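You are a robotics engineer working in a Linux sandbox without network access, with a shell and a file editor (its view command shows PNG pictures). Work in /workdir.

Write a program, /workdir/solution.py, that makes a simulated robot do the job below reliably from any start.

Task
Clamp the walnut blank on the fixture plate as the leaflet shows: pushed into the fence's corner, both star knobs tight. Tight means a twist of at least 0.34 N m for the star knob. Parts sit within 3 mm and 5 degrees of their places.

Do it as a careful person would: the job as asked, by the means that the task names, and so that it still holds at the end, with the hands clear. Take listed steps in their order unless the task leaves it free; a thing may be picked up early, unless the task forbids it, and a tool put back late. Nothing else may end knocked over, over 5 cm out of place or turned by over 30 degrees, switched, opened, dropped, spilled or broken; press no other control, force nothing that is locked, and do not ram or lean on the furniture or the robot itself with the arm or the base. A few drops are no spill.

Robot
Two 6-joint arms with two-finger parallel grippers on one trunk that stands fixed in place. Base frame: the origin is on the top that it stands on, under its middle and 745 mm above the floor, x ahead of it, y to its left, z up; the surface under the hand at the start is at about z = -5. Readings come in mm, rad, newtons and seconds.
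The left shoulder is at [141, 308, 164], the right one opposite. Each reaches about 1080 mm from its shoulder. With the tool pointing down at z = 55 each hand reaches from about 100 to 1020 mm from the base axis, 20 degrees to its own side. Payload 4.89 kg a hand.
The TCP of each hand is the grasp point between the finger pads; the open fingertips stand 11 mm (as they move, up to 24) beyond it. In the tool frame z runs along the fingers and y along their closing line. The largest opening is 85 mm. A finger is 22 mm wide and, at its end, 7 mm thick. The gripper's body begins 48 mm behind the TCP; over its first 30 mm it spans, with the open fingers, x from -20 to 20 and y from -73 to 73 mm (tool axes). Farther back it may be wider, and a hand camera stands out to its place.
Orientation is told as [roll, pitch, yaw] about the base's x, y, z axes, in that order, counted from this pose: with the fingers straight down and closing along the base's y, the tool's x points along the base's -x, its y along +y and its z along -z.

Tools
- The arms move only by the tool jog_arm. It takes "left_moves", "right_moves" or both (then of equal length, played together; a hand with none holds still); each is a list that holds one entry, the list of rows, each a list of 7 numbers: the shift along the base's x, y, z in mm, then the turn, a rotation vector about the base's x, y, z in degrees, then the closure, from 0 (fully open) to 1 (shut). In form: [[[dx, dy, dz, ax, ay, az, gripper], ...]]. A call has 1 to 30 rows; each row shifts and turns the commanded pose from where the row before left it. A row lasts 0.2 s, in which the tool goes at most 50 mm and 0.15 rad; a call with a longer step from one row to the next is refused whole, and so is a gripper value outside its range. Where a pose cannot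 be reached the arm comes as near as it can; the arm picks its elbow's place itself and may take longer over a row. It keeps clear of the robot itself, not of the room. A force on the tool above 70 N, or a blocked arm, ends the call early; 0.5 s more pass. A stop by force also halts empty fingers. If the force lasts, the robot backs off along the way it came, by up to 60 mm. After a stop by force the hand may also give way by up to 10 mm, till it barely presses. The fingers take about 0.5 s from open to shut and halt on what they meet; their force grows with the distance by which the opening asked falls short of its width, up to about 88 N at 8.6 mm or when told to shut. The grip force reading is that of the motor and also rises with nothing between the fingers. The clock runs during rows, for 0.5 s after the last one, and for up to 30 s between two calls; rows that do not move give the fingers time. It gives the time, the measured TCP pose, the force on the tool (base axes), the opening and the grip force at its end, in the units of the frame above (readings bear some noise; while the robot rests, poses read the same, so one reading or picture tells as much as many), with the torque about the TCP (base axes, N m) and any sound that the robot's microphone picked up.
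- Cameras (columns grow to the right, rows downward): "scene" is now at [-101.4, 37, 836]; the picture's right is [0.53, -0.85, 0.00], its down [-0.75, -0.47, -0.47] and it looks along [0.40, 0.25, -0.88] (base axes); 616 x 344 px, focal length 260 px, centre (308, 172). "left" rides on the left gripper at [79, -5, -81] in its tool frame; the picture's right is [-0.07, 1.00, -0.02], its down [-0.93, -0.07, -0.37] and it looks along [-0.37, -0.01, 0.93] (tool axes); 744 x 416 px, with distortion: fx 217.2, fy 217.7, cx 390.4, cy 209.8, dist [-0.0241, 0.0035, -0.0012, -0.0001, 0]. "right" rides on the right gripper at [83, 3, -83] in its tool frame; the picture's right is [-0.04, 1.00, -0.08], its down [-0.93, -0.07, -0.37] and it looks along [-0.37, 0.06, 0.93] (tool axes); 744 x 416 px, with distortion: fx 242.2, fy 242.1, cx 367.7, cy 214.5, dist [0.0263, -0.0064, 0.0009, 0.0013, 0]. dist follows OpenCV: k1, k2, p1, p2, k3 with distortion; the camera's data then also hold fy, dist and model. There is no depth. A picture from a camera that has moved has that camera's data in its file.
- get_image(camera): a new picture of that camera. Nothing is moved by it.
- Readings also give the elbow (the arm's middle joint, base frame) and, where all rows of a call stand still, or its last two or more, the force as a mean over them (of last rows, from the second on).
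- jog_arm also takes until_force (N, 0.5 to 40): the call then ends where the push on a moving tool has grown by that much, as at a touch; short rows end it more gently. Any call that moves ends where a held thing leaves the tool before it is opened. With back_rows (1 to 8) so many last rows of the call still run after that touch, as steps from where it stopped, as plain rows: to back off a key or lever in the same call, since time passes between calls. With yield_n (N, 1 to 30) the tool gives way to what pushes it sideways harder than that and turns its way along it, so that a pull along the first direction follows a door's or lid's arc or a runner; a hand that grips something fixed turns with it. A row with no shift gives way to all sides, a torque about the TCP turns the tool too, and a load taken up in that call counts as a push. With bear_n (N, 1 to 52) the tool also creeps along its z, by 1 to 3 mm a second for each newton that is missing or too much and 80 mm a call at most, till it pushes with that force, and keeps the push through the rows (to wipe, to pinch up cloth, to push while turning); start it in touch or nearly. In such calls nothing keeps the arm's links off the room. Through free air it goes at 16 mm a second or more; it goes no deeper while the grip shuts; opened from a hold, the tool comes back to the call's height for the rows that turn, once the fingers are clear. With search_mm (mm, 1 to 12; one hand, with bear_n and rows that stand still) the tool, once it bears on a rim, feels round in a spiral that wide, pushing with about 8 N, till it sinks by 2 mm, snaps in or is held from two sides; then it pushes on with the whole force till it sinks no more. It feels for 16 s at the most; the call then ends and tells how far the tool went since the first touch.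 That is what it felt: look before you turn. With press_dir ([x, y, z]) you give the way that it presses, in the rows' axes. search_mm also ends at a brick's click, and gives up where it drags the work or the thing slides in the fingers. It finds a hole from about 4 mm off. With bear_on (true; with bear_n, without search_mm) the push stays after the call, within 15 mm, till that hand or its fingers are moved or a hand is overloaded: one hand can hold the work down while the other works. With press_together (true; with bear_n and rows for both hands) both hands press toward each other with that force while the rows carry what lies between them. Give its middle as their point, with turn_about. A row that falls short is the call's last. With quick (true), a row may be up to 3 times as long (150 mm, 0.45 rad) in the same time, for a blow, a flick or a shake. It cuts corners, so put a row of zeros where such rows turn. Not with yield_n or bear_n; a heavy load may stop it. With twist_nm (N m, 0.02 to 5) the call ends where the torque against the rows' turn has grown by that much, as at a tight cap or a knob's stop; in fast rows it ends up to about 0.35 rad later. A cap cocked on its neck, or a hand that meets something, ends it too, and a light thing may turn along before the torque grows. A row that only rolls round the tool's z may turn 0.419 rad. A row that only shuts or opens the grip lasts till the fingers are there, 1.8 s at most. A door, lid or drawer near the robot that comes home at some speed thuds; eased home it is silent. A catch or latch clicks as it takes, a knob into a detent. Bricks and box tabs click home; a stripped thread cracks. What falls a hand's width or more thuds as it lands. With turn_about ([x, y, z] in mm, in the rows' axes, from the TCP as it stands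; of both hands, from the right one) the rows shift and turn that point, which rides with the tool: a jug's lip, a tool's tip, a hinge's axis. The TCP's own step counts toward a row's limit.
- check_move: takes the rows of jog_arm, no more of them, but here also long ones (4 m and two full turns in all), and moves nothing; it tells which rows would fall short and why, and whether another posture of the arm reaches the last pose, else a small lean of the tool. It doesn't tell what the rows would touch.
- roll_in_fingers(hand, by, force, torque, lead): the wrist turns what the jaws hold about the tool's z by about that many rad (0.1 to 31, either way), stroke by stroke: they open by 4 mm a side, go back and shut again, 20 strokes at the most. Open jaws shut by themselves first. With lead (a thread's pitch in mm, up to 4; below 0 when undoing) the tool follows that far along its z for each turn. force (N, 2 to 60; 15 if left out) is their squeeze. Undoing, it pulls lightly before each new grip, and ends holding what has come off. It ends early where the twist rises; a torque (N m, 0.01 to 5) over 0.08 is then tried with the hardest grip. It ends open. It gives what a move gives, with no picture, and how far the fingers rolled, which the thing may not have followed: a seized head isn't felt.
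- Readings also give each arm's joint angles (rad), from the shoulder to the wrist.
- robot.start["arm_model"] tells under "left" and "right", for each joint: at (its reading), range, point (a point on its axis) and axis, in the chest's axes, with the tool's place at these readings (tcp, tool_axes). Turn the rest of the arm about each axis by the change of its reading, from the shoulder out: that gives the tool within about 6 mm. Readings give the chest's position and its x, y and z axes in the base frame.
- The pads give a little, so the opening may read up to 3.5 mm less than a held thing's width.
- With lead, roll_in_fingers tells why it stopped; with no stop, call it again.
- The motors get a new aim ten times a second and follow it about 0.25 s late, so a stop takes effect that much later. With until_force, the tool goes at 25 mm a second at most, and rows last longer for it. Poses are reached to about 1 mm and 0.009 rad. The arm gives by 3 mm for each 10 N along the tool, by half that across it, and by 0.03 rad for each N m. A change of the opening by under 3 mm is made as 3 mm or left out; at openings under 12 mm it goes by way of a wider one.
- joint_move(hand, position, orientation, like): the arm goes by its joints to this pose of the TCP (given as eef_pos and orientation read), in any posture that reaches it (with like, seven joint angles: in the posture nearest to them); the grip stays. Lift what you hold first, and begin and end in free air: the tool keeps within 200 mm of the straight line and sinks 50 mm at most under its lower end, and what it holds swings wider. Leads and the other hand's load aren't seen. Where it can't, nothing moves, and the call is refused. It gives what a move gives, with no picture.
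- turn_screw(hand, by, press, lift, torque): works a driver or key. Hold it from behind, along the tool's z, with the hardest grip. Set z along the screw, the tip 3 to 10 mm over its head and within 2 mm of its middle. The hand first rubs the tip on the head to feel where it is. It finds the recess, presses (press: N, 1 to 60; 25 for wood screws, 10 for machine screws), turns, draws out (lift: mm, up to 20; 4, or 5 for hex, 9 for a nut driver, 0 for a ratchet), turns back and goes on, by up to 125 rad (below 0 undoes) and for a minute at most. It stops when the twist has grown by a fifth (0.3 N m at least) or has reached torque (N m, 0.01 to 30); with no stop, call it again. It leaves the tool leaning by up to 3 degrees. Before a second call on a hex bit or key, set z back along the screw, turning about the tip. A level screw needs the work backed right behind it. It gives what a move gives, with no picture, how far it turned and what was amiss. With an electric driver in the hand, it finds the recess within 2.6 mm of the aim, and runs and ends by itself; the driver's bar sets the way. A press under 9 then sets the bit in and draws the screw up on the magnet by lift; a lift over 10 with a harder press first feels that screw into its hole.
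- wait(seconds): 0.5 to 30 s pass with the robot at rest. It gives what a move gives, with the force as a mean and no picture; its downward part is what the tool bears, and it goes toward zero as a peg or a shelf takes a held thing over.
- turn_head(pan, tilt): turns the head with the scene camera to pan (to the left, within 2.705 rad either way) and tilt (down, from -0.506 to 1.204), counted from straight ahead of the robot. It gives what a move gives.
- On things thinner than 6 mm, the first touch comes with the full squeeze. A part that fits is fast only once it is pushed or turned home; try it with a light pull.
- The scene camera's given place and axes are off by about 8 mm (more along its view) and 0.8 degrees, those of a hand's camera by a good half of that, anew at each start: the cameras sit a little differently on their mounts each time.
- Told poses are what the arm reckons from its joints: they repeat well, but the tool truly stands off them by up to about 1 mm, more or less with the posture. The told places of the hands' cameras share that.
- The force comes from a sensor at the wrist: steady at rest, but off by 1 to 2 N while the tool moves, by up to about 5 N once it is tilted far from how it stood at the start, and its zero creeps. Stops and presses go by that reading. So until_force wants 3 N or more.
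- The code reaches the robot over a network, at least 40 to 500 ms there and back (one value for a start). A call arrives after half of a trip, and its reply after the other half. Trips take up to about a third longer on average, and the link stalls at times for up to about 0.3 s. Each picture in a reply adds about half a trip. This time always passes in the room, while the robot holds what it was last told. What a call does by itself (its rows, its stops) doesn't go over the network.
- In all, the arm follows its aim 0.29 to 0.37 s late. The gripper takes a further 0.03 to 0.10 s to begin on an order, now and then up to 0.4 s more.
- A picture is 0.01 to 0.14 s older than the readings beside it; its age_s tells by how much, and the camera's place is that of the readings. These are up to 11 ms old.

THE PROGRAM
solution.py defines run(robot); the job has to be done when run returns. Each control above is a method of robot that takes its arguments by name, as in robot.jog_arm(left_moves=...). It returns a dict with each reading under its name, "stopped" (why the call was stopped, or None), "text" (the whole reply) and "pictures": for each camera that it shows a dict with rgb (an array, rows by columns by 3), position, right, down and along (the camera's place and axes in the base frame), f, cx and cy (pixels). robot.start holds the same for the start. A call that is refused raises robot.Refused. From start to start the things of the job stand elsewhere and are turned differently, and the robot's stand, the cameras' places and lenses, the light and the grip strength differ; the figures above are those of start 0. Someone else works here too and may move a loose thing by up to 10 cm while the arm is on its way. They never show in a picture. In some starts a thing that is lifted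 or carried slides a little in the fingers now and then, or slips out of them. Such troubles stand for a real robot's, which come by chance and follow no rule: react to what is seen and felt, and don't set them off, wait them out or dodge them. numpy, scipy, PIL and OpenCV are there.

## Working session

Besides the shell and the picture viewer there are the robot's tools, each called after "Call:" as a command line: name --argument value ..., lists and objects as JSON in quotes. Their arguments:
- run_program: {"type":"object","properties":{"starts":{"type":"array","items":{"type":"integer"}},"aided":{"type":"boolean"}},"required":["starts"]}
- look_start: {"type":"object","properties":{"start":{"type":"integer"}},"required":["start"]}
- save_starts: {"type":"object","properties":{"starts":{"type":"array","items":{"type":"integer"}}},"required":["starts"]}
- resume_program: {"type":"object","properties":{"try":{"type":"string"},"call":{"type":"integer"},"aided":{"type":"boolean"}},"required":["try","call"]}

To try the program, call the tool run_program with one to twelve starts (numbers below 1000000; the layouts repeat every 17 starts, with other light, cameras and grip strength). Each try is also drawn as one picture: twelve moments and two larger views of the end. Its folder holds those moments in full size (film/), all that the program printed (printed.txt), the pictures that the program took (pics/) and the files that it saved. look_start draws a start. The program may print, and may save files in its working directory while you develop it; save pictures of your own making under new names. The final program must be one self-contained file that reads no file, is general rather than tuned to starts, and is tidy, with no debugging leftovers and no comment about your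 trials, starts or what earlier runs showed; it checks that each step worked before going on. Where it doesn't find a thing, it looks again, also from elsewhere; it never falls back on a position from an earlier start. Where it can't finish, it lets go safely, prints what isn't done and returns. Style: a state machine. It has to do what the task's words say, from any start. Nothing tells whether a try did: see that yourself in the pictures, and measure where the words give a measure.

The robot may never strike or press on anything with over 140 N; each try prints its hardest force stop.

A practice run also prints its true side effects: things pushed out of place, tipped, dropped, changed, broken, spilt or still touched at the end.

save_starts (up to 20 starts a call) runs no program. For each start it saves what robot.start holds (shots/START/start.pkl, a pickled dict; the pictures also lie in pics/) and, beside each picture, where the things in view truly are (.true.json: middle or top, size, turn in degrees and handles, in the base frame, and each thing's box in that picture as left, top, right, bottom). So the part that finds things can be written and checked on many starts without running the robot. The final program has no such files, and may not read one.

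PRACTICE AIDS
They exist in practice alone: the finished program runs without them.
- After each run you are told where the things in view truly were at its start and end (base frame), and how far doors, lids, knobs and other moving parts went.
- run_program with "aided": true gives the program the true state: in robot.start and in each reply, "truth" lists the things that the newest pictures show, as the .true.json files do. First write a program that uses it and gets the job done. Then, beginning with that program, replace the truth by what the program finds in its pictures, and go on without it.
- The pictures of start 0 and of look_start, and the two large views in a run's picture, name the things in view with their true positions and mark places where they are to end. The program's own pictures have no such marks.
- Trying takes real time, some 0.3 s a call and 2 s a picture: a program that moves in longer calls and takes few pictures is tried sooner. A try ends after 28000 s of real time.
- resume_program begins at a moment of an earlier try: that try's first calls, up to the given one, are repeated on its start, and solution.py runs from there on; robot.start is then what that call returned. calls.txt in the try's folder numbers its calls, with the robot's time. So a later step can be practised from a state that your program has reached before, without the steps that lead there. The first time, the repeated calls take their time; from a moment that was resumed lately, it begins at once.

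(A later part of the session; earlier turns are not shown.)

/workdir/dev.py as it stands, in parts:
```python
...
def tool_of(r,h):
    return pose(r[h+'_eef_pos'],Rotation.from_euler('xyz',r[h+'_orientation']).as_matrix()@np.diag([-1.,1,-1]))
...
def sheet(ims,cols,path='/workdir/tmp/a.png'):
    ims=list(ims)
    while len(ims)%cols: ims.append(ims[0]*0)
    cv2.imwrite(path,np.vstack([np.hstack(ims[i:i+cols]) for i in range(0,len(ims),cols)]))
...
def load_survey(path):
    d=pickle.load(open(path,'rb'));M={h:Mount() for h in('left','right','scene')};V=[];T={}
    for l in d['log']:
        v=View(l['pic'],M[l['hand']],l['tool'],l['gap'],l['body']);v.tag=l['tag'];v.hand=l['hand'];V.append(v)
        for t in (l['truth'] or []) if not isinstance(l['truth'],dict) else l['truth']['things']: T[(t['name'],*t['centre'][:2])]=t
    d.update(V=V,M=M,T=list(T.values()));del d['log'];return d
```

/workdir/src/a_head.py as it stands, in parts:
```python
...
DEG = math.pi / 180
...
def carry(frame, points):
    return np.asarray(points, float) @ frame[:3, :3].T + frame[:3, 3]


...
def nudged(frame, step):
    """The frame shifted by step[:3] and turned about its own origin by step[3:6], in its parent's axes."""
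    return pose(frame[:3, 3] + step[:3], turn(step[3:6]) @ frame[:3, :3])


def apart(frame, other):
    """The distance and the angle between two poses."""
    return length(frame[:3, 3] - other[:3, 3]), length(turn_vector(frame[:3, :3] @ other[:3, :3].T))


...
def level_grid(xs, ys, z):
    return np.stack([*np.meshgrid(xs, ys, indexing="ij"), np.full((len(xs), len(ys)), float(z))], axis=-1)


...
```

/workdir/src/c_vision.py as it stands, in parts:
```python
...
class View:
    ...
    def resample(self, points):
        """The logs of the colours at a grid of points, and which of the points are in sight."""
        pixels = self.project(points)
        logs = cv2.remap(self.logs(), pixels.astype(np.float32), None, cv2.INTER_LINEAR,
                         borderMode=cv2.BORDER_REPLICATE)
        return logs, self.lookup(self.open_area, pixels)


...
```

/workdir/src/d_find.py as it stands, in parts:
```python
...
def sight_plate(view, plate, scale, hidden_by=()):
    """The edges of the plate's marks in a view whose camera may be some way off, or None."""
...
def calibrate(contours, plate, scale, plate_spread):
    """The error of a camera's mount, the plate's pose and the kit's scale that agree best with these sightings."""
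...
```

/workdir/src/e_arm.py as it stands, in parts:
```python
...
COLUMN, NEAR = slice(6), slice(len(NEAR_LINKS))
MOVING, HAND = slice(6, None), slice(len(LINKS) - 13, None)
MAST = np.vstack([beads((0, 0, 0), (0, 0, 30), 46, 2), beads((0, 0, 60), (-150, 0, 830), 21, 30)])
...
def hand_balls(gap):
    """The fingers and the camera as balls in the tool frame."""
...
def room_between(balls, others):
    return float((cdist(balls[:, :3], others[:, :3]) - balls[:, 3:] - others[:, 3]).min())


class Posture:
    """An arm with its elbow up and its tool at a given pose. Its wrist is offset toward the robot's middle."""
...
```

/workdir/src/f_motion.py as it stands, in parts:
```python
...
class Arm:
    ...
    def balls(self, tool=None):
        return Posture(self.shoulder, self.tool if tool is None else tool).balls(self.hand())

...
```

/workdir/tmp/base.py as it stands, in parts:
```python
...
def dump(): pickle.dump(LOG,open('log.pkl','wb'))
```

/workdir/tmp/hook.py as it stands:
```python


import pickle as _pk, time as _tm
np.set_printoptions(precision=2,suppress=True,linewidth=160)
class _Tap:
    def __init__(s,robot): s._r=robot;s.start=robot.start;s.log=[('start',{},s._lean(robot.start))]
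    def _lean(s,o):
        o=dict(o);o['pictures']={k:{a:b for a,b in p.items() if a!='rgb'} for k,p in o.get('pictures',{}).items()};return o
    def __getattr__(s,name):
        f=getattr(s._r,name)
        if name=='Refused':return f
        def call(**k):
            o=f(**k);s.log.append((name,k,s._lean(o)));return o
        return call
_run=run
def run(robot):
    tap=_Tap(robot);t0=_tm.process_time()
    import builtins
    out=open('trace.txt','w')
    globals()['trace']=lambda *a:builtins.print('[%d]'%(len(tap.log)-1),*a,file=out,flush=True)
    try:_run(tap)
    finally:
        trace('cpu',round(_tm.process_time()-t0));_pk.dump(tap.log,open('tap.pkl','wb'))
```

Call:
run_program --starts '[8,10,11,12,13,14,15,16]' --aided true

```text
start 8: the program ran to its end; ended at 144 s after 78 calls; force stops 0; side effects: none; picture: runs/014_start8/film.png
truly, at the start (base frame, mm): corner fence middle [424.0, 353.0, -1.0], turned -87.0 degrees; walnut blank middle [142.0, 239.0, 2.0], turned 36.0 degrees; locating pin middle [406.0, -351.0, 13.0], turned -58.0 degrees; heel post middle [225.0, 34.0, 14.0], turned 41.0 degrees; clamp arm middle [364.0, -304.0, -2.0], turned 138.0 degrees; thick washer middle [502.0, 75.0, 4.0], turned 175.0 degrees; locating pin middle [542.0, -243.0, 13.0], turned -2.0 degrees; heel post middle [139.0, -284.0, 14.0], turned -116.0 degrees; clamp arm middle [86.0, -177.0, -2.0], turned 149.0 degrees; thick washer middle [495.0, -4.0, 4.0], turned 175.0 degrees; star knob middle [207.0, -119.0, 5.0], turned 26.0 degrees; star knob middle [362.0, -210.0, 5.0], turned -38.0 degrees; fixture leaflet middle [643.0, 32.0, 135.0], turned -95.0 degrees
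truly, at the end (base frame, mm): corner fence middle [424.0, 353.0, -1.0], turned -87.0 degrees; walnut blank middle [142.0, 239.0, 2.0], turned 36.0 degrees; locating pin middle [406.0, -351.0, 13.0], turned -58.0 degrees; heel post middle [225.0, 34.0, 14.0], turned 41.0 degrees; clamp arm middle [364.0, -304.0, -2.0], turned 138.0 degrees; thick washer middle [502.0, 75.0, 4.0], turned 175.0 degrees; locating pin middle [542.0, -243.0, 13.0], turned -2.0 degrees; heel post middle [139.0, -284.0, 14.0], turned -116.0 degrees; clamp arm middle [86.0, -177.0, -2.0], turned 149.0 degrees; thick washer middle [495.0, -4.0, 4.0], turned 175.0 degrees; star knob middle [207.0, -119.0, 5.0], turned 26.0 degrees; star knob middle [362.0, -210.0, 5.0], turned -38.0 degrees; red gear middle [366.0, -389.0, 8.0], turned 135.0 degrees; tall spacer middle [336.0, -479.0, 2.0], turned -143.0 degrees; short spacer middle [411.0, -515.0, -3.0], turned -149.0 degrees; short spacer middle [462.0, -532.0, -3.0], turned 174.0 degrees

start 10: the program ran to its end; ended at 134 s after 72 calls; force stops 0; side effects: none; picture: runs/014_start10/film.png
truly, at the start (base frame, mm): corner fence middle [357.0, 318.0, 3.0], turned -105.0 degrees; walnut blank middle [194.0, 283.0, 6.0], turned -139.0 degrees; clamp arm middle [343.0, -118.0, 2.0], turned -100.0 degrees; thick washer middle [467.0, 89.0, 7.0], turned -178.0 degrees; clamp arm middle [440.0, -159.0, 2.0], turned 166.0 degrees; thick washer middle [470.0, 9.0, 7.0], turned -178.0 degrees; star knob middle [344.0, -288.0, 9.0], turned 133.0 degrees; fixture leaflet middle [635.0, 49.0, 134.0], turned -90.0 degrees; red gear middle [460.0, -400.0, 12.0], turned 174.0 degrees; short spacer middle [461.0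, -467.0, 1.0], turned 169.0 degrees; yellow gear middle [346.0, -415.0, 13.0], turned -122.0 degrees; tall spacer middle [373.0, -479.0, 7.0], turned 175.0 degrees
truly, at the end (base frame, mm): corner fence middle [357.0, 318.0, 3.0], turned -105.0 degrees; walnut blank middle [194.0, 283.0, 6.0], turned -139.0 degrees; clamp arm middle [343.0, -118.0, 2.0], turned -100.0 degrees; thick washer middle [467.0, 89.0, 7.0], turned -178.0 degrees; heel post middle [362.0, -226.0, 18.0], turned -63.0 degrees; clamp arm middle [440.0, -159.0, 2.0], turned 166.0 degrees; thick washer middle [470.0, 9.0, 7.0], turned -178.0 degrees; star knob middle [344.0, -288.0, 9.0], turned 133.0 degrees; star knob middle [76.0, -304.0, 9.0], turned 105.0 degrees; red gear middle [460.0, -400.0, 12.0], turned 174.0 degrees; short spacer middle [461.0, -467.0, 1.0], turned 169.0 degrees; yellow gear middle [346.0, -415.0, 13.0], turned -122.0 degrees; tall spacer middle [373.0, -479.0, 7.0], turned 175.0 degrees; short spacer middle [461.0, -523.0, 1.0], turned -162.0 degrees; tall spacer middle [391.0, -527.0, 7.0], turned -178.0 degrees; short spacer middle [477.0, -576.0, 1.0], turned -170.0 degrees

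start 11: the program ran to its end; ended at 119 s after 75 calls; force stops 0; side effects: none; picture: runs/014_start11/film.png
truly, at the start (base frame, mm): corner fence middle [361.0, 297.0, 3.0], turned -73.0 degrees; walnut blank middle [270.0, 439.0, 5.0], turned -177.0 degrees; locating pin middle [600.0, -175.0, 17.0], turned 21.0 degrees; clamp arm middle [449.0, -139.0, 2.0], turned -119.0 degrees; thick washer middle [499.0, 129.0, 7.0], turned 177.0 degrees; heel post middle [339.0, -299.0, 17.0], turned 148.0 degrees; clamp arm middle [324.0, -225.0, 2.0], turned 139.0 degrees; thick washer middle [495.0, 49.0, 7.0], turned 177.0 degrees; star knob middle [189.0, -230.0, 9.0], turned 101.0 degrees; star knob middle [203.0, 16.0, 9.0], turned 28.0 degrees; fixture leaflet middle [656.0, 104.0, 141.0], turned -94.0 degrees; red gear middle [458.0, -375.0, 12.0], turned 177.0 degrees; short spacer middle [479.0, -431.0, 1.0], turned 140.0 degrees
truly, at the end (base frame, mm): corner fence middle [361.0, 297.0, 3.0], turned -73.0 degrees; walnut blank middle [270.0, 439.0, 5.0], turned -177.0 degrees; locating pin middle [600.0, -175.0, 17.0], turned 21.0 degrees; heel post middle [230.0, -50.0, 17.0], turned 63.0 degrees; clamp arm middle [449.0, -139.0, 2.0], turned -119.0 degrees; thick washer middle [499.0, 129.0, 7.0], turned 177.0 degrees; locating pin middle [186.0, -289.0, 17.0], turned 170.0 degrees; heel post middle [339.0, -299.0, 17.0], turned 148.0 degrees; clamp arm middle [324.0, -225.0, 2.0], turned 139.0 degrees; thick washer middle [495.0, 49.0, 7.0], turned 177.0 degrees; star knob middle [189.0, -230.0, 9.0], turned 101.0 degrees; star knob middle [203.0, 16.0, 9.0], turned 28.0 degrees; red gear middle [458.0, -375.0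, 12.0], turned 177.0 degrees; short spacer middle [479.0, -431.0, 1.0], turned 140.0 degrees; tall spacer middle [333.0, -423.0, 6.0], turned -170.0 degrees; tall spacer middle [371.0, -471.0, 6.0], turned 167.0 degrees

start 12: the program ran to its end; ended at 109 s after 68 calls; force stops 0; side effects: none; picture: runs/014_start12/film.png
truly, at the start (base frame, mm): corner fence middle [320.0, 755.0, 2.0], turned 13.0 degrees; walnut blank middle [508.0, 667.0, 4.0], turned 109.0 degrees; locating pin middle [408.0, 272.0, 16.0], turned -175.0 degrees; heel post middle [484.0, 113.0, 17.0], turned 100.0 degrees; clamp arm middle [429.0, 95.0, 1.0], turned 1.0 degrees; thick washer middle [532.0, 451.0, 6.0], turned 170.0 degrees; locating pin middle [379.0, 231.0, 16.0], turned 53.0 degrees; heel post middle [226.0, 574.0, 17.0], turned -85.0 degrees; clamp arm middle [322.0, 112.0, 1.0], turned 25.0 degrees; thick washer middle [519.0, 372.0, 6.0], turned 170.0 degrees; star knob middle [485.0, 300.0, 8.0], turned -102.0 degrees; star knob middle [226.0, 409.0, 8.0], turned -3.0 degrees; red gear middle [413.0, 3.0, 12.0], turned 137.0 degrees; fixture leaflet middle [677.0, 449.0, 121.0], turned -102.0 degrees; yellow gear middle [290.0, 20.0, 11.0], turned 173.0 degrees; tall spacer middle [333.0, -79.0, 7.0], turned -176.0 degrees
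truly, at the end (base frame, mm): corner fence middle [320.0, 755.0, 2.0], turned 13.0 degrees; walnut blank middle [508.0, 667.0, 4.0], turned 109.0 degrees; locating pin middle [408.0, 272.0, 16.0], turned -175.0 degrees; heel post middle [484.0, 113.0, 17.0], turned 100.0 degrees; clamp arm middle [429.0, 95.0, 1.0], turned 1.0 degrees; thick washer middle [532.0, 451.0, 6.0], turned 170.0 degrees; locating pin middle [379.0, 231.0, 16.0], turned 53.0 degrees; heel post middle [226.0, 574.0, 17.0], turned -85.0 degrees; clamp arm middle [322.0, 112.0, 1.0], turned 25.0 degrees; thick washer middle [519.0, 372.0, 6.0], turned 170.0 degrees; star knob middle [485.0, 300.0, 8.0], turned -102.0 degrees; star knob middle [226.0, 409.0, 8.0], turned -3.0 degrees; red gear middle [413.0, 3.0, 12.0], turned 137.0 degrees; short spacer middle [461.0, -96.0, 0.0], turned 147.0 degrees; tall spacer middle [333.0, -79.0, 7.0], turned -176.0 degrees; yellow gear middle [290.0, 20.0, 11.0], turned 173.0 degrees

start 13: the program ran to its end; ended at 113 s after 76 calls; force stops 0; side effects: none; picture: runs/014_start13/film.png
truly, at the start (base frame, mm): corner fence middle [411.0, 445.0, 0.0], turned -92.0 degrees; walnut blank middle [95.0, 265.0, 3.0], turned 47.0 degrees; heel post middle [427.0, 30.0, 15.0], turned -144.0 degrees; clamp arm middle [236.0, -171.0, -1.0], turned -174.0 degrees; thick washer middle [486.0, 221.0, 5.0], turned 175.0 degrees; heel post middle [197.0, -112.0, 15.0], turned -31.0 degrees; clamp arm middle [481.0, -9.0, -1.0], turned -2.0 degrees; thick washer middle [479.0, 141.0, 5.0], turned 175.0 degrees; star knob middle [390.0, -168.0, 6.0], turned 9.0 degrees; star knob middle [113.0, -23.0, 6.0], turned 32.0 degrees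; fixture leaflet middle [616.0, 93.0, 118.0], turned -95.0 degrees; red gear middle [337.0, -247.0, 11.0], turned 177.0 degrees
truly, at the end (base frame, mm): corner fence middle [411.0, 445.0, 0.0], turned -92.0 degrees; walnut blank middle [95.0, 265.0, 3.0], turned 47.0 degrees; locating pin middle [212.0, 59.0, 14.0], turned -130.0 degrees; heel post middle [427.0, 30.0, 15.0], turned -144.0 degrees; clamp arm middle [236.0, -171.0, -1.0], turned -174.0 degrees; thick washer middle [486.0, 221.0, 5.0], turned 175.0 degrees; locating pin middle [178.0, 82.0, 14.0], turned -88.0 degrees; heel post middle [197.0, -112.0, 15.0], turned -31.0 degrees; clamp arm middle [481.0, -9.0, -1.0], turned -2.0 degrees; thick washer middle [479.0, 141.0, 5.0], turned 175.0 degrees; star knob middle [390.0, -168.0, 6.0], turned 9.0 degrees; star knob middle [113.0, -23.0, 6.0], turned 32.0 degrees; red gear middle [337.0, -247.0, 11.0], turned 177.0 degrees; short spacer middle [440.0, -339.0, -2.0], turned 179.0 degrees; tall spacer middle [321.0, -306.0, 4.0], turned 178.0 degrees; short spacer middle [379.0, -354.0, -2.0], turned 156.0 degrees

start 14: the program ran to its end; ended at 115 s after 70 calls; force stops 0; side effects: none; picture: runs/014_start14/film.png
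truly, at the start (base frame, mm): corner fence middle [354.0, 685.0, 1.0], turned -65.0 degrees; walnut blank middle [513.0, 610.0, 4.0], turned 60.0 degrees; locating pin middle [417.0, 203.0, 15.0], turned -46.0 degrees; heel post middle [287.0, 511.0, 16.0], turned 5.0 degrees; clamp arm middle [398.0, 135.0, 0.0], turned 49.0 degrees; thick washer middle [555.0, 384.0, 5.0], turned 165.0 degrees; locating pin middle [523.0, 242.0, 15.0], turned -71.0 degrees; heel post middle [100.0, 144.0, 16.0], turned -20.0 degrees; clamp arm middle [445.0, 45.0, 0.0], turned 138.0 degrees; thick washer middle [534.0, 306.0, 5.0], turned 165.0 degrees; star knob middle [479.0, 175.0, 7.0], turned -99.0 degrees; star knob middle [363.0, 51.0, 7.0], turned 107.0 degrees; red gear middle [396.0, -35.0, 10.0], turned 168.0 degrees; yellow gear middle [206.0, -35.0, 10.0], turned -155.0 degrees; tall spacer middle [281.0, -126.0, 4.0], turned -169.0 degrees; short spacer middle [346.0, -143.0, -1.0], turned 158.0 degrees
truly, at the end (base frame, mm): corner fence middle [354.0, 685.0, 1.0], turned -65.0 degrees; walnut blank middle [513.0, 610.0, 4.0], turned 60.0 degrees; locating pin middle [417.0, 203.0, 15.0], turned -46.0 degrees; heel post middle [287.0, 511.0, 16.0], turned 5.0 degrees; clamp arm middle [398.0, 135.0, 0.0], turned 49.0 degrees; thick washer middle [555.0, 384.0, 5.0], turned 165.0 degrees; locating pin middle [523.0, 242.0, 15.0], turned -71.0 degrees; heel post middle [100.0, 144.0, 16.0], turned -20.0 degrees; clamp arm middle [445.0, 45.0, 0.0], turned 138.0 degrees; thick washer middle [534.0, 306.0, 5.0], turned 165.0 degrees; star knob middle [479.0, 175.0, 7.0], turned -99.0 degrees; star knob middle [363.0, 51.0, 7.0], turned 107.0 degrees; red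 gear middle [396.0, -35.0, 10.0], turned 168.0 degrees; short spacer middle [346.0, -143.0, -1.0], turned 158.0 degrees; tall spacer middle [281.0, -126.0, 4.0], turned -169.0 degrees; short spacer middle [415.0, -210.0, -1.0], turned -155.0 degrees

start 15: the program ran to its end; ended at 122 s after 57 calls; force stops 2, the hardest at 152 N; side effects: pressed on the robot itself with the arm or base; picture: runs/014_start15/film.png
truly, at the start (base frame, mm): corner fence middle [208.0, 438.0, -3.0], turned -53.0 degrees; walnut blank middle [-11.0, 248.0, 0.0], turned -46.0 degrees; locating pin middle [274.0, 334.0, 12.0], turned 53.0 degrees; heel post middle [281.0, 41.0, 13.0], turned -13.0 degrees; clamp arm middle [360.0, 63.0, -4.0], turned -86.0 degrees; thick washer middle [332.0, 251.0, 2.0], turned -176.0 degrees; heel post middle [255.0, -17.0, 2.0], turned 94.0 degrees; clamp arm middle [345.0, -54.0, -4.0], turned -79.0 degrees; thick washer middle [339.0, 172.0, 2.0], turned -176.0 degrees; star knob middle [-30.0, 123.0, 3.0], turned 170.0 degrees; star knob middle [122.0, -157.0, 3.0], turned -171.0 degrees; fixture leaflet middle [465.0, 323.0, 115.0], turned -80.0 degrees; red gear middle [262.0, -199.0, 8.0], turned 161.0 degrees; short spacer middle [367.0, -284.0, -5.0], turned 173.0 degrees
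truly, at the end (base frame, mm): corner fence middle [208.0, 438.0, -3.0], turned -53.0 degrees; walnut blank middle [-11.0, 248.0, 0.0], turned -46.0 degrees; locating pin middle [274.0, 334.0, 12.0], turned 53.0 degrees; heel post middle [281.0, 41.0, 13.0], turned -13.0 degrees; clamp arm middle [360.0, 63.0, -4.0], turned -86.0 degrees; thick washer middle [332.0, 251.0, 2.0], turned -176.0 degrees; locating pin middle [162.0, 44.0, 12.0], turned -10.0 degrees; heel post middle [255.0, -17.0, 2.0], turned 94.0 degrees; clamp arm middle [345.0, -54.0, -4.0], turned -79.0 degrees; thick washer middle [339.0, 172.0, 2.0], turned -176.0 degrees; star knob middle [-30.0, 123.0, 3.0], turned 170.0 degrees; star knob middle [122.0, -157.0, 3.0], turned -171.0 degrees; fixture leaflet middle [465.0, 323.0, 115.0], turned -80.0 degrees; red gear middle [262.0, -199.0, 8.0], turned 161.0 degrees

start 16: the program ran to its end; ended at 135 s after 69 calls; force stops 0; side effects: none; picture: runs/014_start16/film.png
truly, at the start (base frame, mm): corner fence middle [387.0, 644.0, 0.0], turned -113.0 degrees; walnut blank middle [227.0, 643.0, 3.0], turned -142.0 degrees; locating pin middle [392.0, 123.0, 14.0], turned -71.0 degrees; clamp arm middle [465.0, 43.0, -1.0], turned -21.0 degrees; thick washer middle [487.0, 373.0, 5.0], turned 169.0 degrees; heel post middle [331.0, 178.0, 15.0], turned 180.0 degrees; clamp arm middle [357.0, 62.0, -1.0], turned -101.0 degrees; thick washer middle [472.0, 294.0, 5.0], turned 169.0 degrees; star knob middle [431.0, 182.0, 6.0], turned -81.0 degrees; star knob middle [263.0, 29.0, 6.0], turned 75.0 degrees; fixture leaflet middle [623.0, 324.0, 129.0], turned -101.0 degrees; red gear middle [342.0, -34.0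, 10.0], turned -157.0 degrees
truly, at the end (base frame, mm): corner fence middle [387.0, 644.0, 0.0], turned -113.0 degrees; walnut blank middle [227.0, 643.0, 3.0], turned -142.0 degrees; locating pin middle [392.0, 123.0, 14.0], turned -71.0 degrees; heel post middle [210.0, 413.0, 15.0], turned 169.0 degrees; clamp arm middle [465.0, 43.0, -1.0], turned -21.0 degrees; thick washer middle [487.0, 373.0, 5.0], turned 169.0 degrees; locating pin middle [184.0, -34.0, 14.0], turned -35.0 degrees; heel post middle [331.0, 178.0, 15.0], turned 180.0 degrees; clamp arm middle [357.0, 62.0, -1.0], turned -101.0 degrees; thick washer middle [472.0, 294.0, 5.0], turned 169.0 degrees; star knob middle [431.0, 182.0, 6.0], turned -81.0 degrees; star knob middle [263.0, 29.0, 6.0], turned 75.0 degrees; red gear middle [342.0, -34.0, 10.0], turned -157.0 degrees; short spacer middle [332.0, -142.0, -2.0], turned -171.0 degrees; yellow gear middle [242.0, -87.0, 10.0], turned -100.0 degrees; tall spacer middle [266.0, -165.0, 5.0], turned 177.0 degrees
```

```bash
cd /workdir && cat >> dev.py <<'E'
def extra(o):
    known=('clock','left_','right_','chest','head pan','left joints','right joints')
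    return [l for l in o['text'].split('\n') if not l.startswith(known)]
SH={'left':np.array([60,420,164.]),'right':np.array([60,-420,164.])}
E
cat > tmp/ev.py <<'E'
from dev import *
for f in sys.argv[1:]:
    L=pickle.load(open(f+'/tap.pkl','rb'))
    for i,(n,k,o) in enumerate(L):
        if n=='jog_arm' and (extra(o) or o['stopped']) and not set(k)-{'left_moves','right_moves'}:
            h=[a for a in k if 'moves' in a][0][:-6];g='left' if h=='right' else 'right'
            B,O=(Posture(SH[x],tool_of(o,x)).balls(hand_balls(85)) for x in(h,g))
            print(f[5:],i,h,str(extra(o))[:260],o[h+'_eef_pos'],np.degrees(o[h+'_orientation']).round(),o[h+'_joint angles'],'self %.0f mast %.0f other %.0f'%(room_between(B[HAND],B[NEAR]),room_between(B,MAST),room_between(B,O)))
E
./py tmp/ev.py runs/014_*; cat runs/014_start15/trace.txt; grep -h -E "free way|held" runs/014_*/trace.txt
```

```text
014_start10 34 left ['the left forearm leant on something, up to 39 N', 'stops so far: 1', 'stopped in row 18 (left hand): the arm was blocked (forearm on something outside); the commanded pose is now the measured one'] [124.3, 4.6, 234.6] [  1.   0. -81.] [1.103, -0.185, 0.0, 2.028, 1.847, 1.587, -0.304] self 243 mast 68 other 192
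014_start10 35 right ['stops so far: 1'] [381.6, -150.3, 420.3] [-0.  0. 40.] [0.374, -0.201, 0.0, 1.56, 1.358, 1.573, -0.325] self 283 mast 194 other 188
014_start10 36 right ['stops so far: 1'] [-74.9, -186.8, 299.6] [  0.   0. 120.] [1.574, -0.646, 0.0, 2.119, 1.471, 1.571, -0.517] self 176 mast 123 other 147
014_start10 37 left ['stops so far: 1'] [430.9, -267.3, 236.6] [ -0.   0. -62.] [0.904, 0.712, 0.0, 0.876, 1.587, 1.571, -0.175] self 283 mast 141 other 232
014_start10 40 left ['stops so far: 1'] [267.0, 246.1, 299.1] [ -0.  -0. -40.] [0.178, -0.646, 0.0, 2.119, 1.475, 1.567, -0.52] self 176 mast 190 other 384
014_start10 41 right ['stops so far: 1'] [275.3, -23.2, 169.1] [ -1.   3. -54.] [0.737, -0.052, 0.0, 2.093, 2.037, 1.51, 1.674] self 231 mast 222 other 146
014_start10 42 right ['stops so far: 1'] [322.0, 1.6, 125.9] [ -0.   0. -79.] [0.738, 0.122, 0.0, 2.037, 2.157, 1.566, 2.112] self 241 mast 210 other 138
014_start10 45 right ['stops so far: 1'] [415.0, 10.5, 187.7] [  0.  25. -19.] [0.496, 0.295, 0.0, 1.623, 1.609, 1.253, 0.773] self 283 mast 201 other 203
014_start10 48 left ['stops so far: 1'] [330.1, 419.7, 299.3] [-0.  0.  0.] [-0.518, -0.644, 0.0, 2.119, 1.471, 1.569, -0.52] self 177 mast 82 other 299
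014_start10 49 right ['stops so far: 1'] [331.4, 108.3, 129.8] [-25.   0.  22.] [1.009, 0.489, 0.0, 1.511, 1.731, 1.918, 0.681] self 283 mast 134 other 100
014_start10 52 right ['stops so far: 1'] [319.7, 55.7, 276.0] [ 0. -0. 61.] [0.822, 0.091, 0.0, 1.66, 1.754, 1.571, -0.251] self 282 mast 219 other 204
014_start10 55 right ['stops so far: 1'] [356.9, 93.8, 130.0] [ 25.   0. 101.] [0.728, 0.487, 0.0, 1.485, 1.587, 1.354, -1.084] self 283 mast 184 other 195
014_start10 58 right ['stops so far: 1'] [352.8, 22.7, 213.1] [  0. -20. 151.] [0.586, 0.136, 0.0, 1.766, 1.737, 1.267, -2.082] self 276 mast 208 other 254
014_start10 61 right ['stops so far: 1'] [273.2, 28.4, 127.2] [   0.    0. -159.] [0.855, 0.12, 0.0, 2.035, 2.159, 1.573, -2.656] self 242 mast 194 other 154
014_start10 64 right ['stops so far: 1'] [116.9, 4.9, 237.3] [-0. -0. 82.] [1.121, -0.169, 0.0, 2.007, 1.841, 1.571, -0.318] self 247 mast 63 other 155
014_start10 67 right ['stops so far: 1'] [185.9, -297.9, 237.3] [ 0.  0. 44.] [-0.099, -1.037, 0.0, 2.353, 1.314, 1.571, -0.866] self 33 mast 199 other 343
014_start10 70 right ['stops so far: 1'] [463.5, -369.6, 236.7] [0. 0. 7.] [-0.213, -0.223, 0.0, 2.051, 1.82, 1.569, -0.342] self 240 mast 191 other 312
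014_start15 34 left ['the left wrist leant on something, up to 53 N', 'stops so far: 1', 'stopped in row 7 (left hand): the arm was blocked (hand on something outside); the commanded pose is now the measured one'] [26.9, 591.3, 254.1] [ -0.  19. 106.] [-2.342, -0.688, 0.0, 2.208, 1.218, 1.73, -0.471] self 79 mast 302 other 194
014_start15 35 right ['the left wrist leant on something, up to 28 N', 'stops so far: 1'] [270.5, -752.8, 304.3] [ -0.   0. -75.] [-1.353, -0.286, 0.0, 1.922, 1.632, 1.574, -0.044] self 260 mast 250 other 388
014_start15 36 right ['the left wrist leant on something, up to 22 N', 'stops so far: 1'] [-75.3, -654.7, 300.5] [   0.    0. -120.] [-2.611, -0.642, 0.0, 2.115, 1.47, 1.571, -0.517] self 178 mast 302 other 399
014_start15 37 left ['the left wrist leant on something, up to 54 N', 'hardest press of base, trunk or arm so far: 45 N', 'stops so far: 2', 'stopped in row 2 (left hand): the arm was blocked (hand on something outside); the commanded pose is now the measured one'] [28.7, 591.4, 253.9] [ -0.  20. 106.] [-2.34, -0.688, 0.0, 2.208, 1.213, 1.724, -0.471] self 78 mast 302 other 399
014_start15 38 left ['the left wrist leant on something, up to 34 N', 'hardest press of base, trunk or arm so far: 45 N', 'stops so far: 3', 'stopped in row 2 (left hand): the arm was blocked; the commanded pose is now the measured one'] [30.1, 591.7, 254.1] [ -1.  20. 105.] [-2.337, -0.688, 0.0, 2.208, 1.211, 1.721, -0.469] self 78 mast 302 other 398
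014_start15 39 left ['the left wrist leant on something, up to 27 N', 'hardest press of base, trunk or arm so far: 45 N', 'stops so far: 3'] [-75.5, 654.0, 299.9] [ -0.   0. 120.] [-2.616, -0.644, 0.0, 2.117, 1.473, 1.569, -0.518] self 177 mast 302 other 463
014_start15 40 right ['hardest press of base, trunk or arm so far: 45 N', 'stops so far: 3'] [396.0, -475.0, 291.6] [  3.   2. -79.] [-0.616, -0.459, 0.0, 2.063, 1.613, 1.508, 0.764] self 228 mast 127 other 442
014_start15 41 right ['hardest press of base, trunk or arm so far: 45 N', 'stops so far: 3'] [200.6, 160.4, 120.8] [ -0.   0. -61.] [1.105, 0.347, 0.0, 1.761, 2.11, 1.567, 2.171] self 277 mast 148 other 96
014_start15 44 right ['hardest press of base, trunk or arm so far: 45 N', 'stops so far: 3'] [287.9, 195.9, 182.0] [ 0. 25. -1.] [0.883, 0.518, 0.0, 1.323, 1.557, 1.229, 0.846] self 283 mast 152 other 74
014_start15 47 right ['hardest press of base, trunk or arm so far: 45 N', 'stops so far: 3'] [249.2, 163.7, 160.5] [25.  0. 39.] [0.866, 0.269, 0.0, 1.843, 2.196, 1.143, 0.202] self 270 mast 183 other 139
014_start15 50 left ['hardest press of base, trunk or arm so far: 45 N', 'stops so far: 3'] [-74.9, 653.9, 299.7] [  0.  -0. 120.] [-2.615, -0.646, 0.0, 2.119, 1.473, 1.569, -0.517] self 177 mast 302 other 138
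014_start15 51 left ['hardest press of base, trunk or arm so far: 45 N', 'stops so far: 4, the hardest at 83 N', 'stopped in row 5 (left hand): the force on the tool passed its limit at 83 N (the readings are from after the stop); the commanded pose is now the measured one'] [-16.4, 670.1, 312.2] [ -5.  -6. 111.] [-2.564, -0.757, 0.0, 2.135, 1.412, 1.431, -0.63] self 160 mast 302 other 95
014_start15 52 left ['hardest press of base, trunk or arm so far: 45 N', 'stops so far: 4, the hardest at 83 N'] [435.6, 324.7, 425.2] [  4.  -1. -11.] [-0.066, -0.286, 0.0, 1.62, 1.363, 1.628, -0.267] self 283 mast 186 other 96
014_start15 53 left ['hardest press of base, trunk or arm so far: 45 N', 'stops so far: 4, the hardest at 83 N'] [453.3, 275.0, 420.6] [  1.   1. -20.] [0.044, -0.188, 0.0, 1.546, 1.339, 1.597, -0.311] self 283 mast 192 other 112
014_start15 54 right ['hardest press of base, trunk or arm so far: 45 N', 'stops so far: 4, the hardest at 83 N'] [225.2, 188.7, 207.5] [ -0. -20. 169.] [0.967, 0.367, 0.0, 1.494, 1.719, 1.251, -2.004] self 283 mast 160 other 74
014_start15 57 left ['the left upper arm leant on something, up to 430 N', 'hardest press of base, trunk or arm so far: 404 N', 'stops so far: 5, the hardest at 152 N', 'stopped in row 26 (left hand): the force on the tool passed its limit at 152 N (the readings are from after th [99.3, 698.2, 495.6] [ 18. -17.  73.] [-1.805, -0.688, 0.002, 1.766, 1.48, 1.7, -0.506] self 277 mast 176 other 31
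[5] [178.44 201.69  14.  ] 0.9681093436936781
[26] left 7 [-2.13 -2.32  4.62] [-0.61 -0.02 -0.18] [180.57 198.7   10.22] [-0.09  0.05  4.42] 0.9665 2.6
[34] the left arm was held up (-200, 0)
[37] the left arm was held up (-200, -300)
[38] the left arm was held up (100, -300)
[50] the right arm has no free way 0
[51] the left arm was held up 40
[57] the left arm was held up 140
[57] right 4 [5.6  1.64 4.32] [-0.06  0.5  -0.16] [181.15 198.92  10.01] [-0.1   0.09  4.37] 0.973 2.3
[57] the right arm has no free way (-200, -50)
[57] the right arm has no free way (-150, -350)
[57] the right arm has no free way (120, -420)
[57] aim err [ 0.01 -0.27  0.16 -0.03  0.03  0.02] [0.24 0.58 0.49 0.14 0.13 0.11] [0.45 1.41 1.09 0.3  0.29 0.26]
[57] cpu 15
[34] the left arm was held up (-200, 0)
[35] the left arm has no free way (-200, -300)
[47] the right arm was held up -140
[62] the right arm has no free way (-200, -50)
[64] the right arm has no free way (-200, -50)
[34] the left arm was held up (-200, 0)
[37] the left arm was held up (-200, -300)
[38] the left arm was held up (100, -300)
[50] the right arm has no free way 0
[51] the left arm was held up 40
[57] the left arm was held up 140
[57] the right arm has no free way (-200, -50)
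[57] the right arm has no free way (-150, -350)
[57] the right arm has no free way (120, -420)
[48] the right arm has no free way -80
[63] the right arm has no free way (-200, -50)
```

View /workdir/runs/014_start15/film.png

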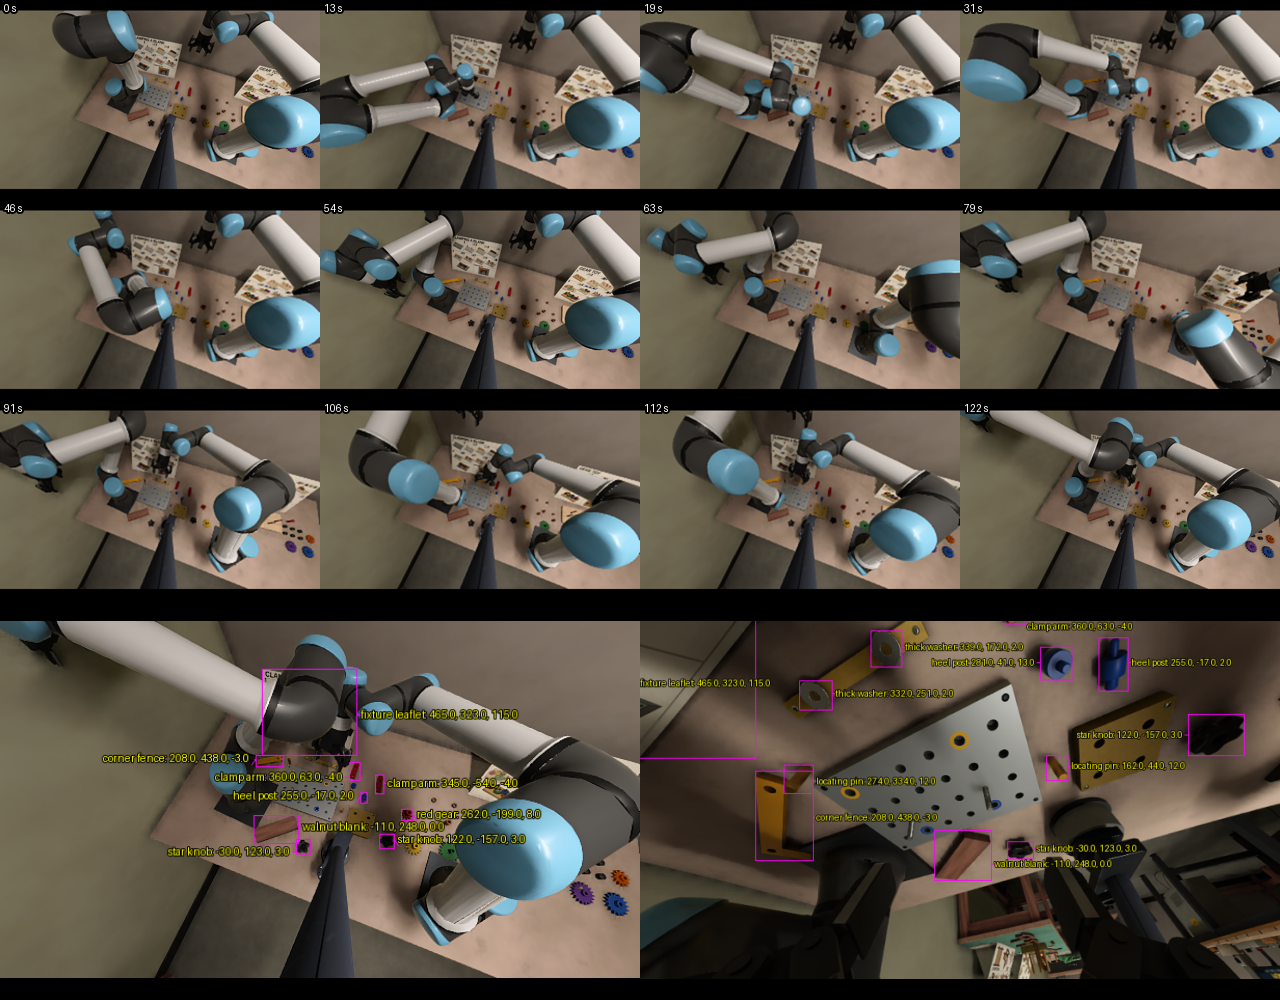

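```bash
cd /workdir && cat > tmp/cal1.py <<'E'
from dev import *
out={}
for f in sorted(glob.glob('runs/*/survey.pkl')):
    try:d=load_survey(f)
    except EOFError: continue
    s=int(f.split('start')[1].split('/')[0]);r=dict(f=f)
    for h in('left','right'):
        V=[v for v in d['V'] if v.hand==h]
        cs=[c for c in (sight_plate(v,d['plate'],d['scale']) for v in V) if c]
        m,pl,sc=calibrate(cs,d['plate'],d['scale'],[10,10,10,.003,.003,.05,.05] if h=='left' else [.5,.5,.5,.001,.001,.001,0])
        r[h]=m
        if h=='left':d['plate'],d['scale']=r['plate'],r['scale']=pl,sc
    out[s]=r
pickle.dump(out,open('tmp/cals.pkl','wb'))
E
./py tmp/cal1.py; cat >> dev.py <<'E'
def survey(s):
    r=pickle.load(open('/workdir/tmp/cals.pkl','rb'))[s];d=load_survey(r['f']);d['plate'],d['scale']=r['plate'],r['scale']
    for h in('left','right'):d['M'][h].error=r[h];d['M'][h].calibrated=True
    d['table']=d['plate'][2,3]-20*d['scale'];return d
E
cat > tmp/t.py <<'E'
from dev import *
ims=[]
for s in range(17):
    d=survey(s);G=carry(d['plate'],level_grid(np.arange(520,-400,-3.),np.arange(660,-560,-3.),-20*d['scale']))
    st=[]
    for v in d['V']:
        if v.hand=='scene':continue
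        l,seen=v.resample(G);l[~seen]=np.nan;st.append(l)
    import warnings;warnings.simplefilter('ignore')
    im=np.nan_to_num(np.exp(np.nanmedian(st,0))-8);im=(255*(np.clip(im,0,255)/255)**.7).astype(np.uint8)[:,:,::-1].copy()
    for y in(400,500,600):cv2.line(im,(int((660-y)/3),140),(int((660-y)/3),170),(0,0,255))
    for x in(400,450):cv2.line(im,(340,int((520-x)/3)),(370,int((520-x)/3)),(0,0,255))
    cv2.putText(im,str(s),(3,15),0,.6,(0,255,255));ims.append(im)
sheet(ims,5)
E
./py tmp/t.py
```

```text
(no output)
```

View /workdir/tmp/a.png

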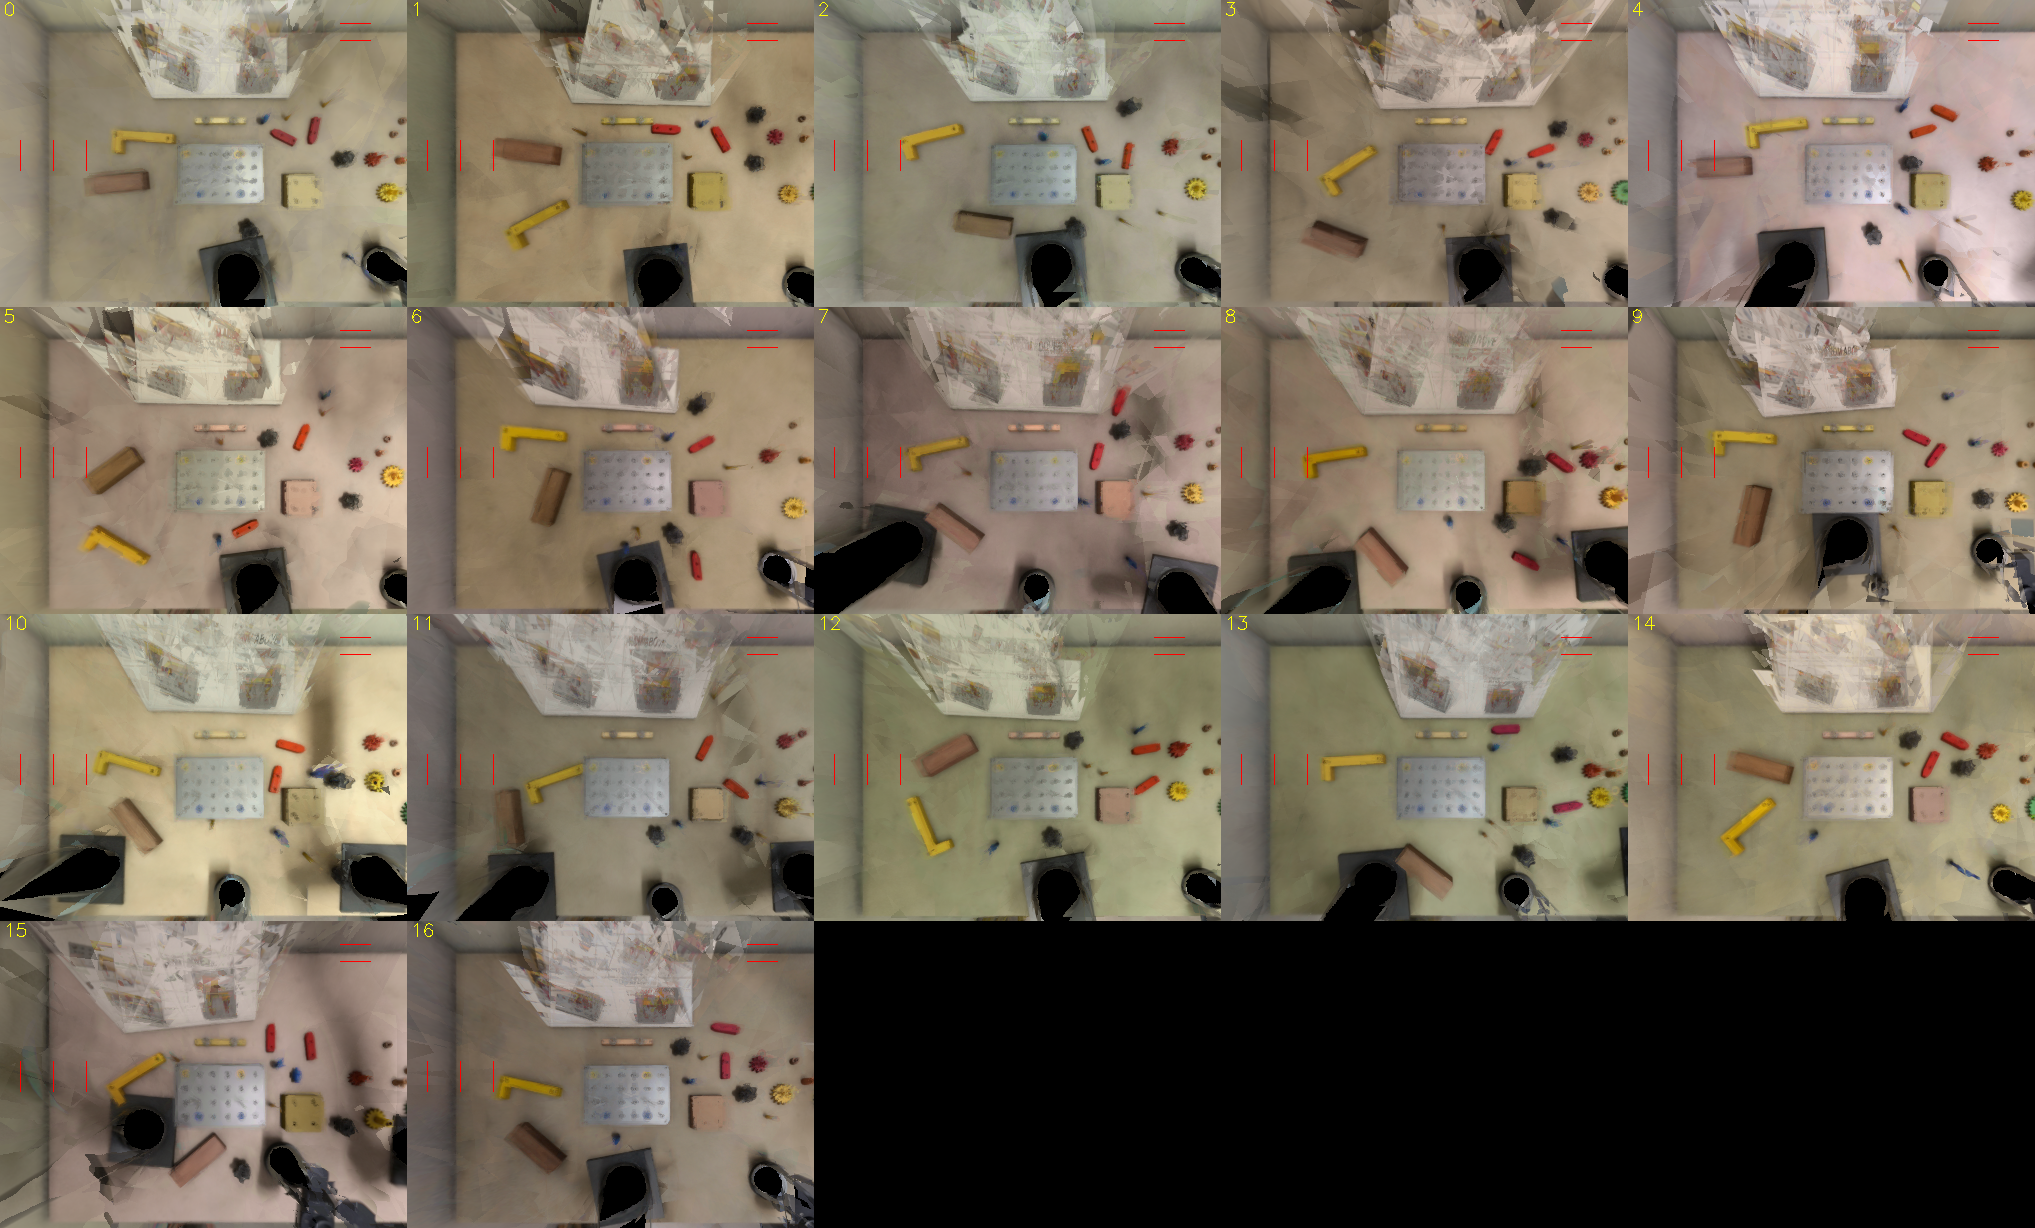

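```bash
cd /workdir
grep -l "held up -140" runs/014*/trace.txt; cat > tmp/t.py <<'E'
from dev import *
for f in sorted(glob.glob('runs/014*/tap.pkl')):
    L=pickle.load(open(f,'rb'));aim={h:tool_of(L[0][2],h) for h in SH}
    for i,(n,k,o) in enumerate(L):
        if n!='jog_arm':continue
        h=[a for a in k if 'moves' in a][0][:-6];P=[]
        for r in k[h+'_moves'][0]: aim[h]=nudged(aim[h],np.r_[r[:3],np.array(r[3:6])*DEG]);P.append(Posture(SH[h],aim[h]))
        d,a=apart(aim[h],tool_of(o,h))
        if (d>1.8 or a>.8*DEG) and not o['stopped']:
            print(f[5:16],i,h,len(P),round(d,1),round(a/DEG,1),'dt',round(o['clock']-[l[2]['clock'] for l in L[:i] if 'clock' in l[2]][-1],1),aim[h][:3,3].round(),tool_of(o,h)[:3,3]-aim[h][:3,3],o[h+'_joint angles'],'dpan',np.abs(np.diff([p.pan for p in P]+[P[-1].pan])).max().round(2),L[i+1][0],round(apart(aim[h],tool_of(L[i+1][2],h))[0],1))
        if o['stopped'] or d>3 or a>3*DEG:aim[h]=tool_of(o,h)
E
./py tmp/t.py | cut -c1-220 | head -30
```

```text
runs/014_start11/trace.txt
014_start10 27 left 16 1.9 0.2 dt 5.3 [421. 312. 237.] [-0.47  0.67 -1.74] [-0.077, -0.309, 0.0, 2.117, 1.808, 1.567, -0.365] dpan 0.04 wait 2.0
014_start10 30 left 8 2.2 0.3 dt 3.0 [188. 298. 236.] [-0.28 -0.13 -2.18] [-0.094, -1.033, 0.0, 2.36, 1.328, 1.573, -0.857] dpan 0.08 wait 2.0
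014_start11 46 right 30 2.5 0.5 dt 6.8 [ 553. -447.  267.] [-0.15 -0.03  2.52] [-0.337, -0.026, 0.0, 1.798, 1.778, 1.557, 1.34] dpan 0.07 jog_arm 556.7
014_start11 47 right 16 3.4 0.3 dt 3.9 [351.  54. 126.] [-0.19 -0.45  3.41] [0.778, 0.25, 0.0, 1.871, 2.121, 1.576, 2.155] dpan 0.07 jog_arm 111.1
014_start12 48 left 30 2.2 0.2 dt 7.3 [  2. 128. 454.] [ 0.44  0.77 -2.06] [1.208, -0.571, 0.0, 1.723, 1.253, 1.473, -0.314] dpan 0.07 jog_arm 183.8
014_start12 49 left 7 2.7 0.2 dt 2.1 [-75. 186. 300.] [ 0.7   1.13 -2.4 ] [1.576, -0.649, 0.0, 2.126, 1.478, 1.574, -0.518] dpan 0.05 jog_arm 2.5
014_start12 62 left 1 2.5 0.2 dt 1.5 [-75. 186. 300.] [ 0.6   1.03 -2.2 ] [1.574, -0.651, 0.0, 2.126, 1.478, 1.573, -0.518] dpan 0.0 jog_arm 2.5
014_start15 52 left 30 1.9 2.0 dt 6.9 [437. 326. 425.] [-1.24 -1.32  0.64] [-0.066, -0.286, 0.0, 1.62, 1.363, 1.628, -0.267] dpan 0.09 jog_arm 53.8
014_start15 53 left 2 2.0 1.9 dt 1.5 [455. 276. 420.] [-1.37 -1.35  0.6 ] [0.044, -0.188, 0.0, 1.546, 1.339, 1.597, -0.311] dpan 0.06 jog_arm 1.9
014_start8/ 15 left 8 2.3 0.1 dt 3.5 [353.  40. 274.] [-0.56  0.11 -2.2 ] [0.63, -0.058, 0.0, 1.819, 1.759, 1.571, -0.284] dpan 0.01 wait 2.3
014_start8/ 30 left 7 2.8 0.2 dt 2.8 [254. 322. 233.] [-1.06 -0.06 -2.64] [-0.195, -0.857, 0.0, 2.353, 1.496, 1.571, -0.667] dpan 0.07 wait 2.2
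014_start8/ 34 left 12 2.0 0.2 dt 4.4 [149.  50. 233.] [-1.2  -0.01 -1.62] [0.979, -0.297, 0.0, 2.119, 1.824, 1.573, -0.356] dpan 0.11 wait 2.6
014_start8/ 39 left 8 2.2 0.4 dt 2.6 [ 120. -249.  233.] [-0.44  0.03 -2.18] [1.283, 0.424, 0.0, 1.349, 1.77, 1.574, -0.195] dpan 0.05 wait 2.1
014_start8/ 43 left 9 2.0 0.2 dt 2.7 [ 426. -273.  234.] [ 0.13  0.53 -1.97] [0.913, 0.723, 0.0, 0.869, 1.588, 1.569, -0.173] dpan 0.04 wait 1.7
014_start8/ 46 left 13 2.6 0.1 dt 4.1 [195. 186. 300.] [-0.8  -0.27 -2.5 ] [0.529, -0.648, 0.0, 2.126, 1.477, 1.569, -0.517] dpan 0.07 jog_arm 2.4
014_start8/ 54 left 11 1.9 0.3 dt 3.9 [330. 420. 300.] [-0.1  0.  -1.9] [-0.522, -0.648, 0.0, 2.122, 1.475, 1.569, -0.518] dpan 0.1 jog_arm 1.9
```

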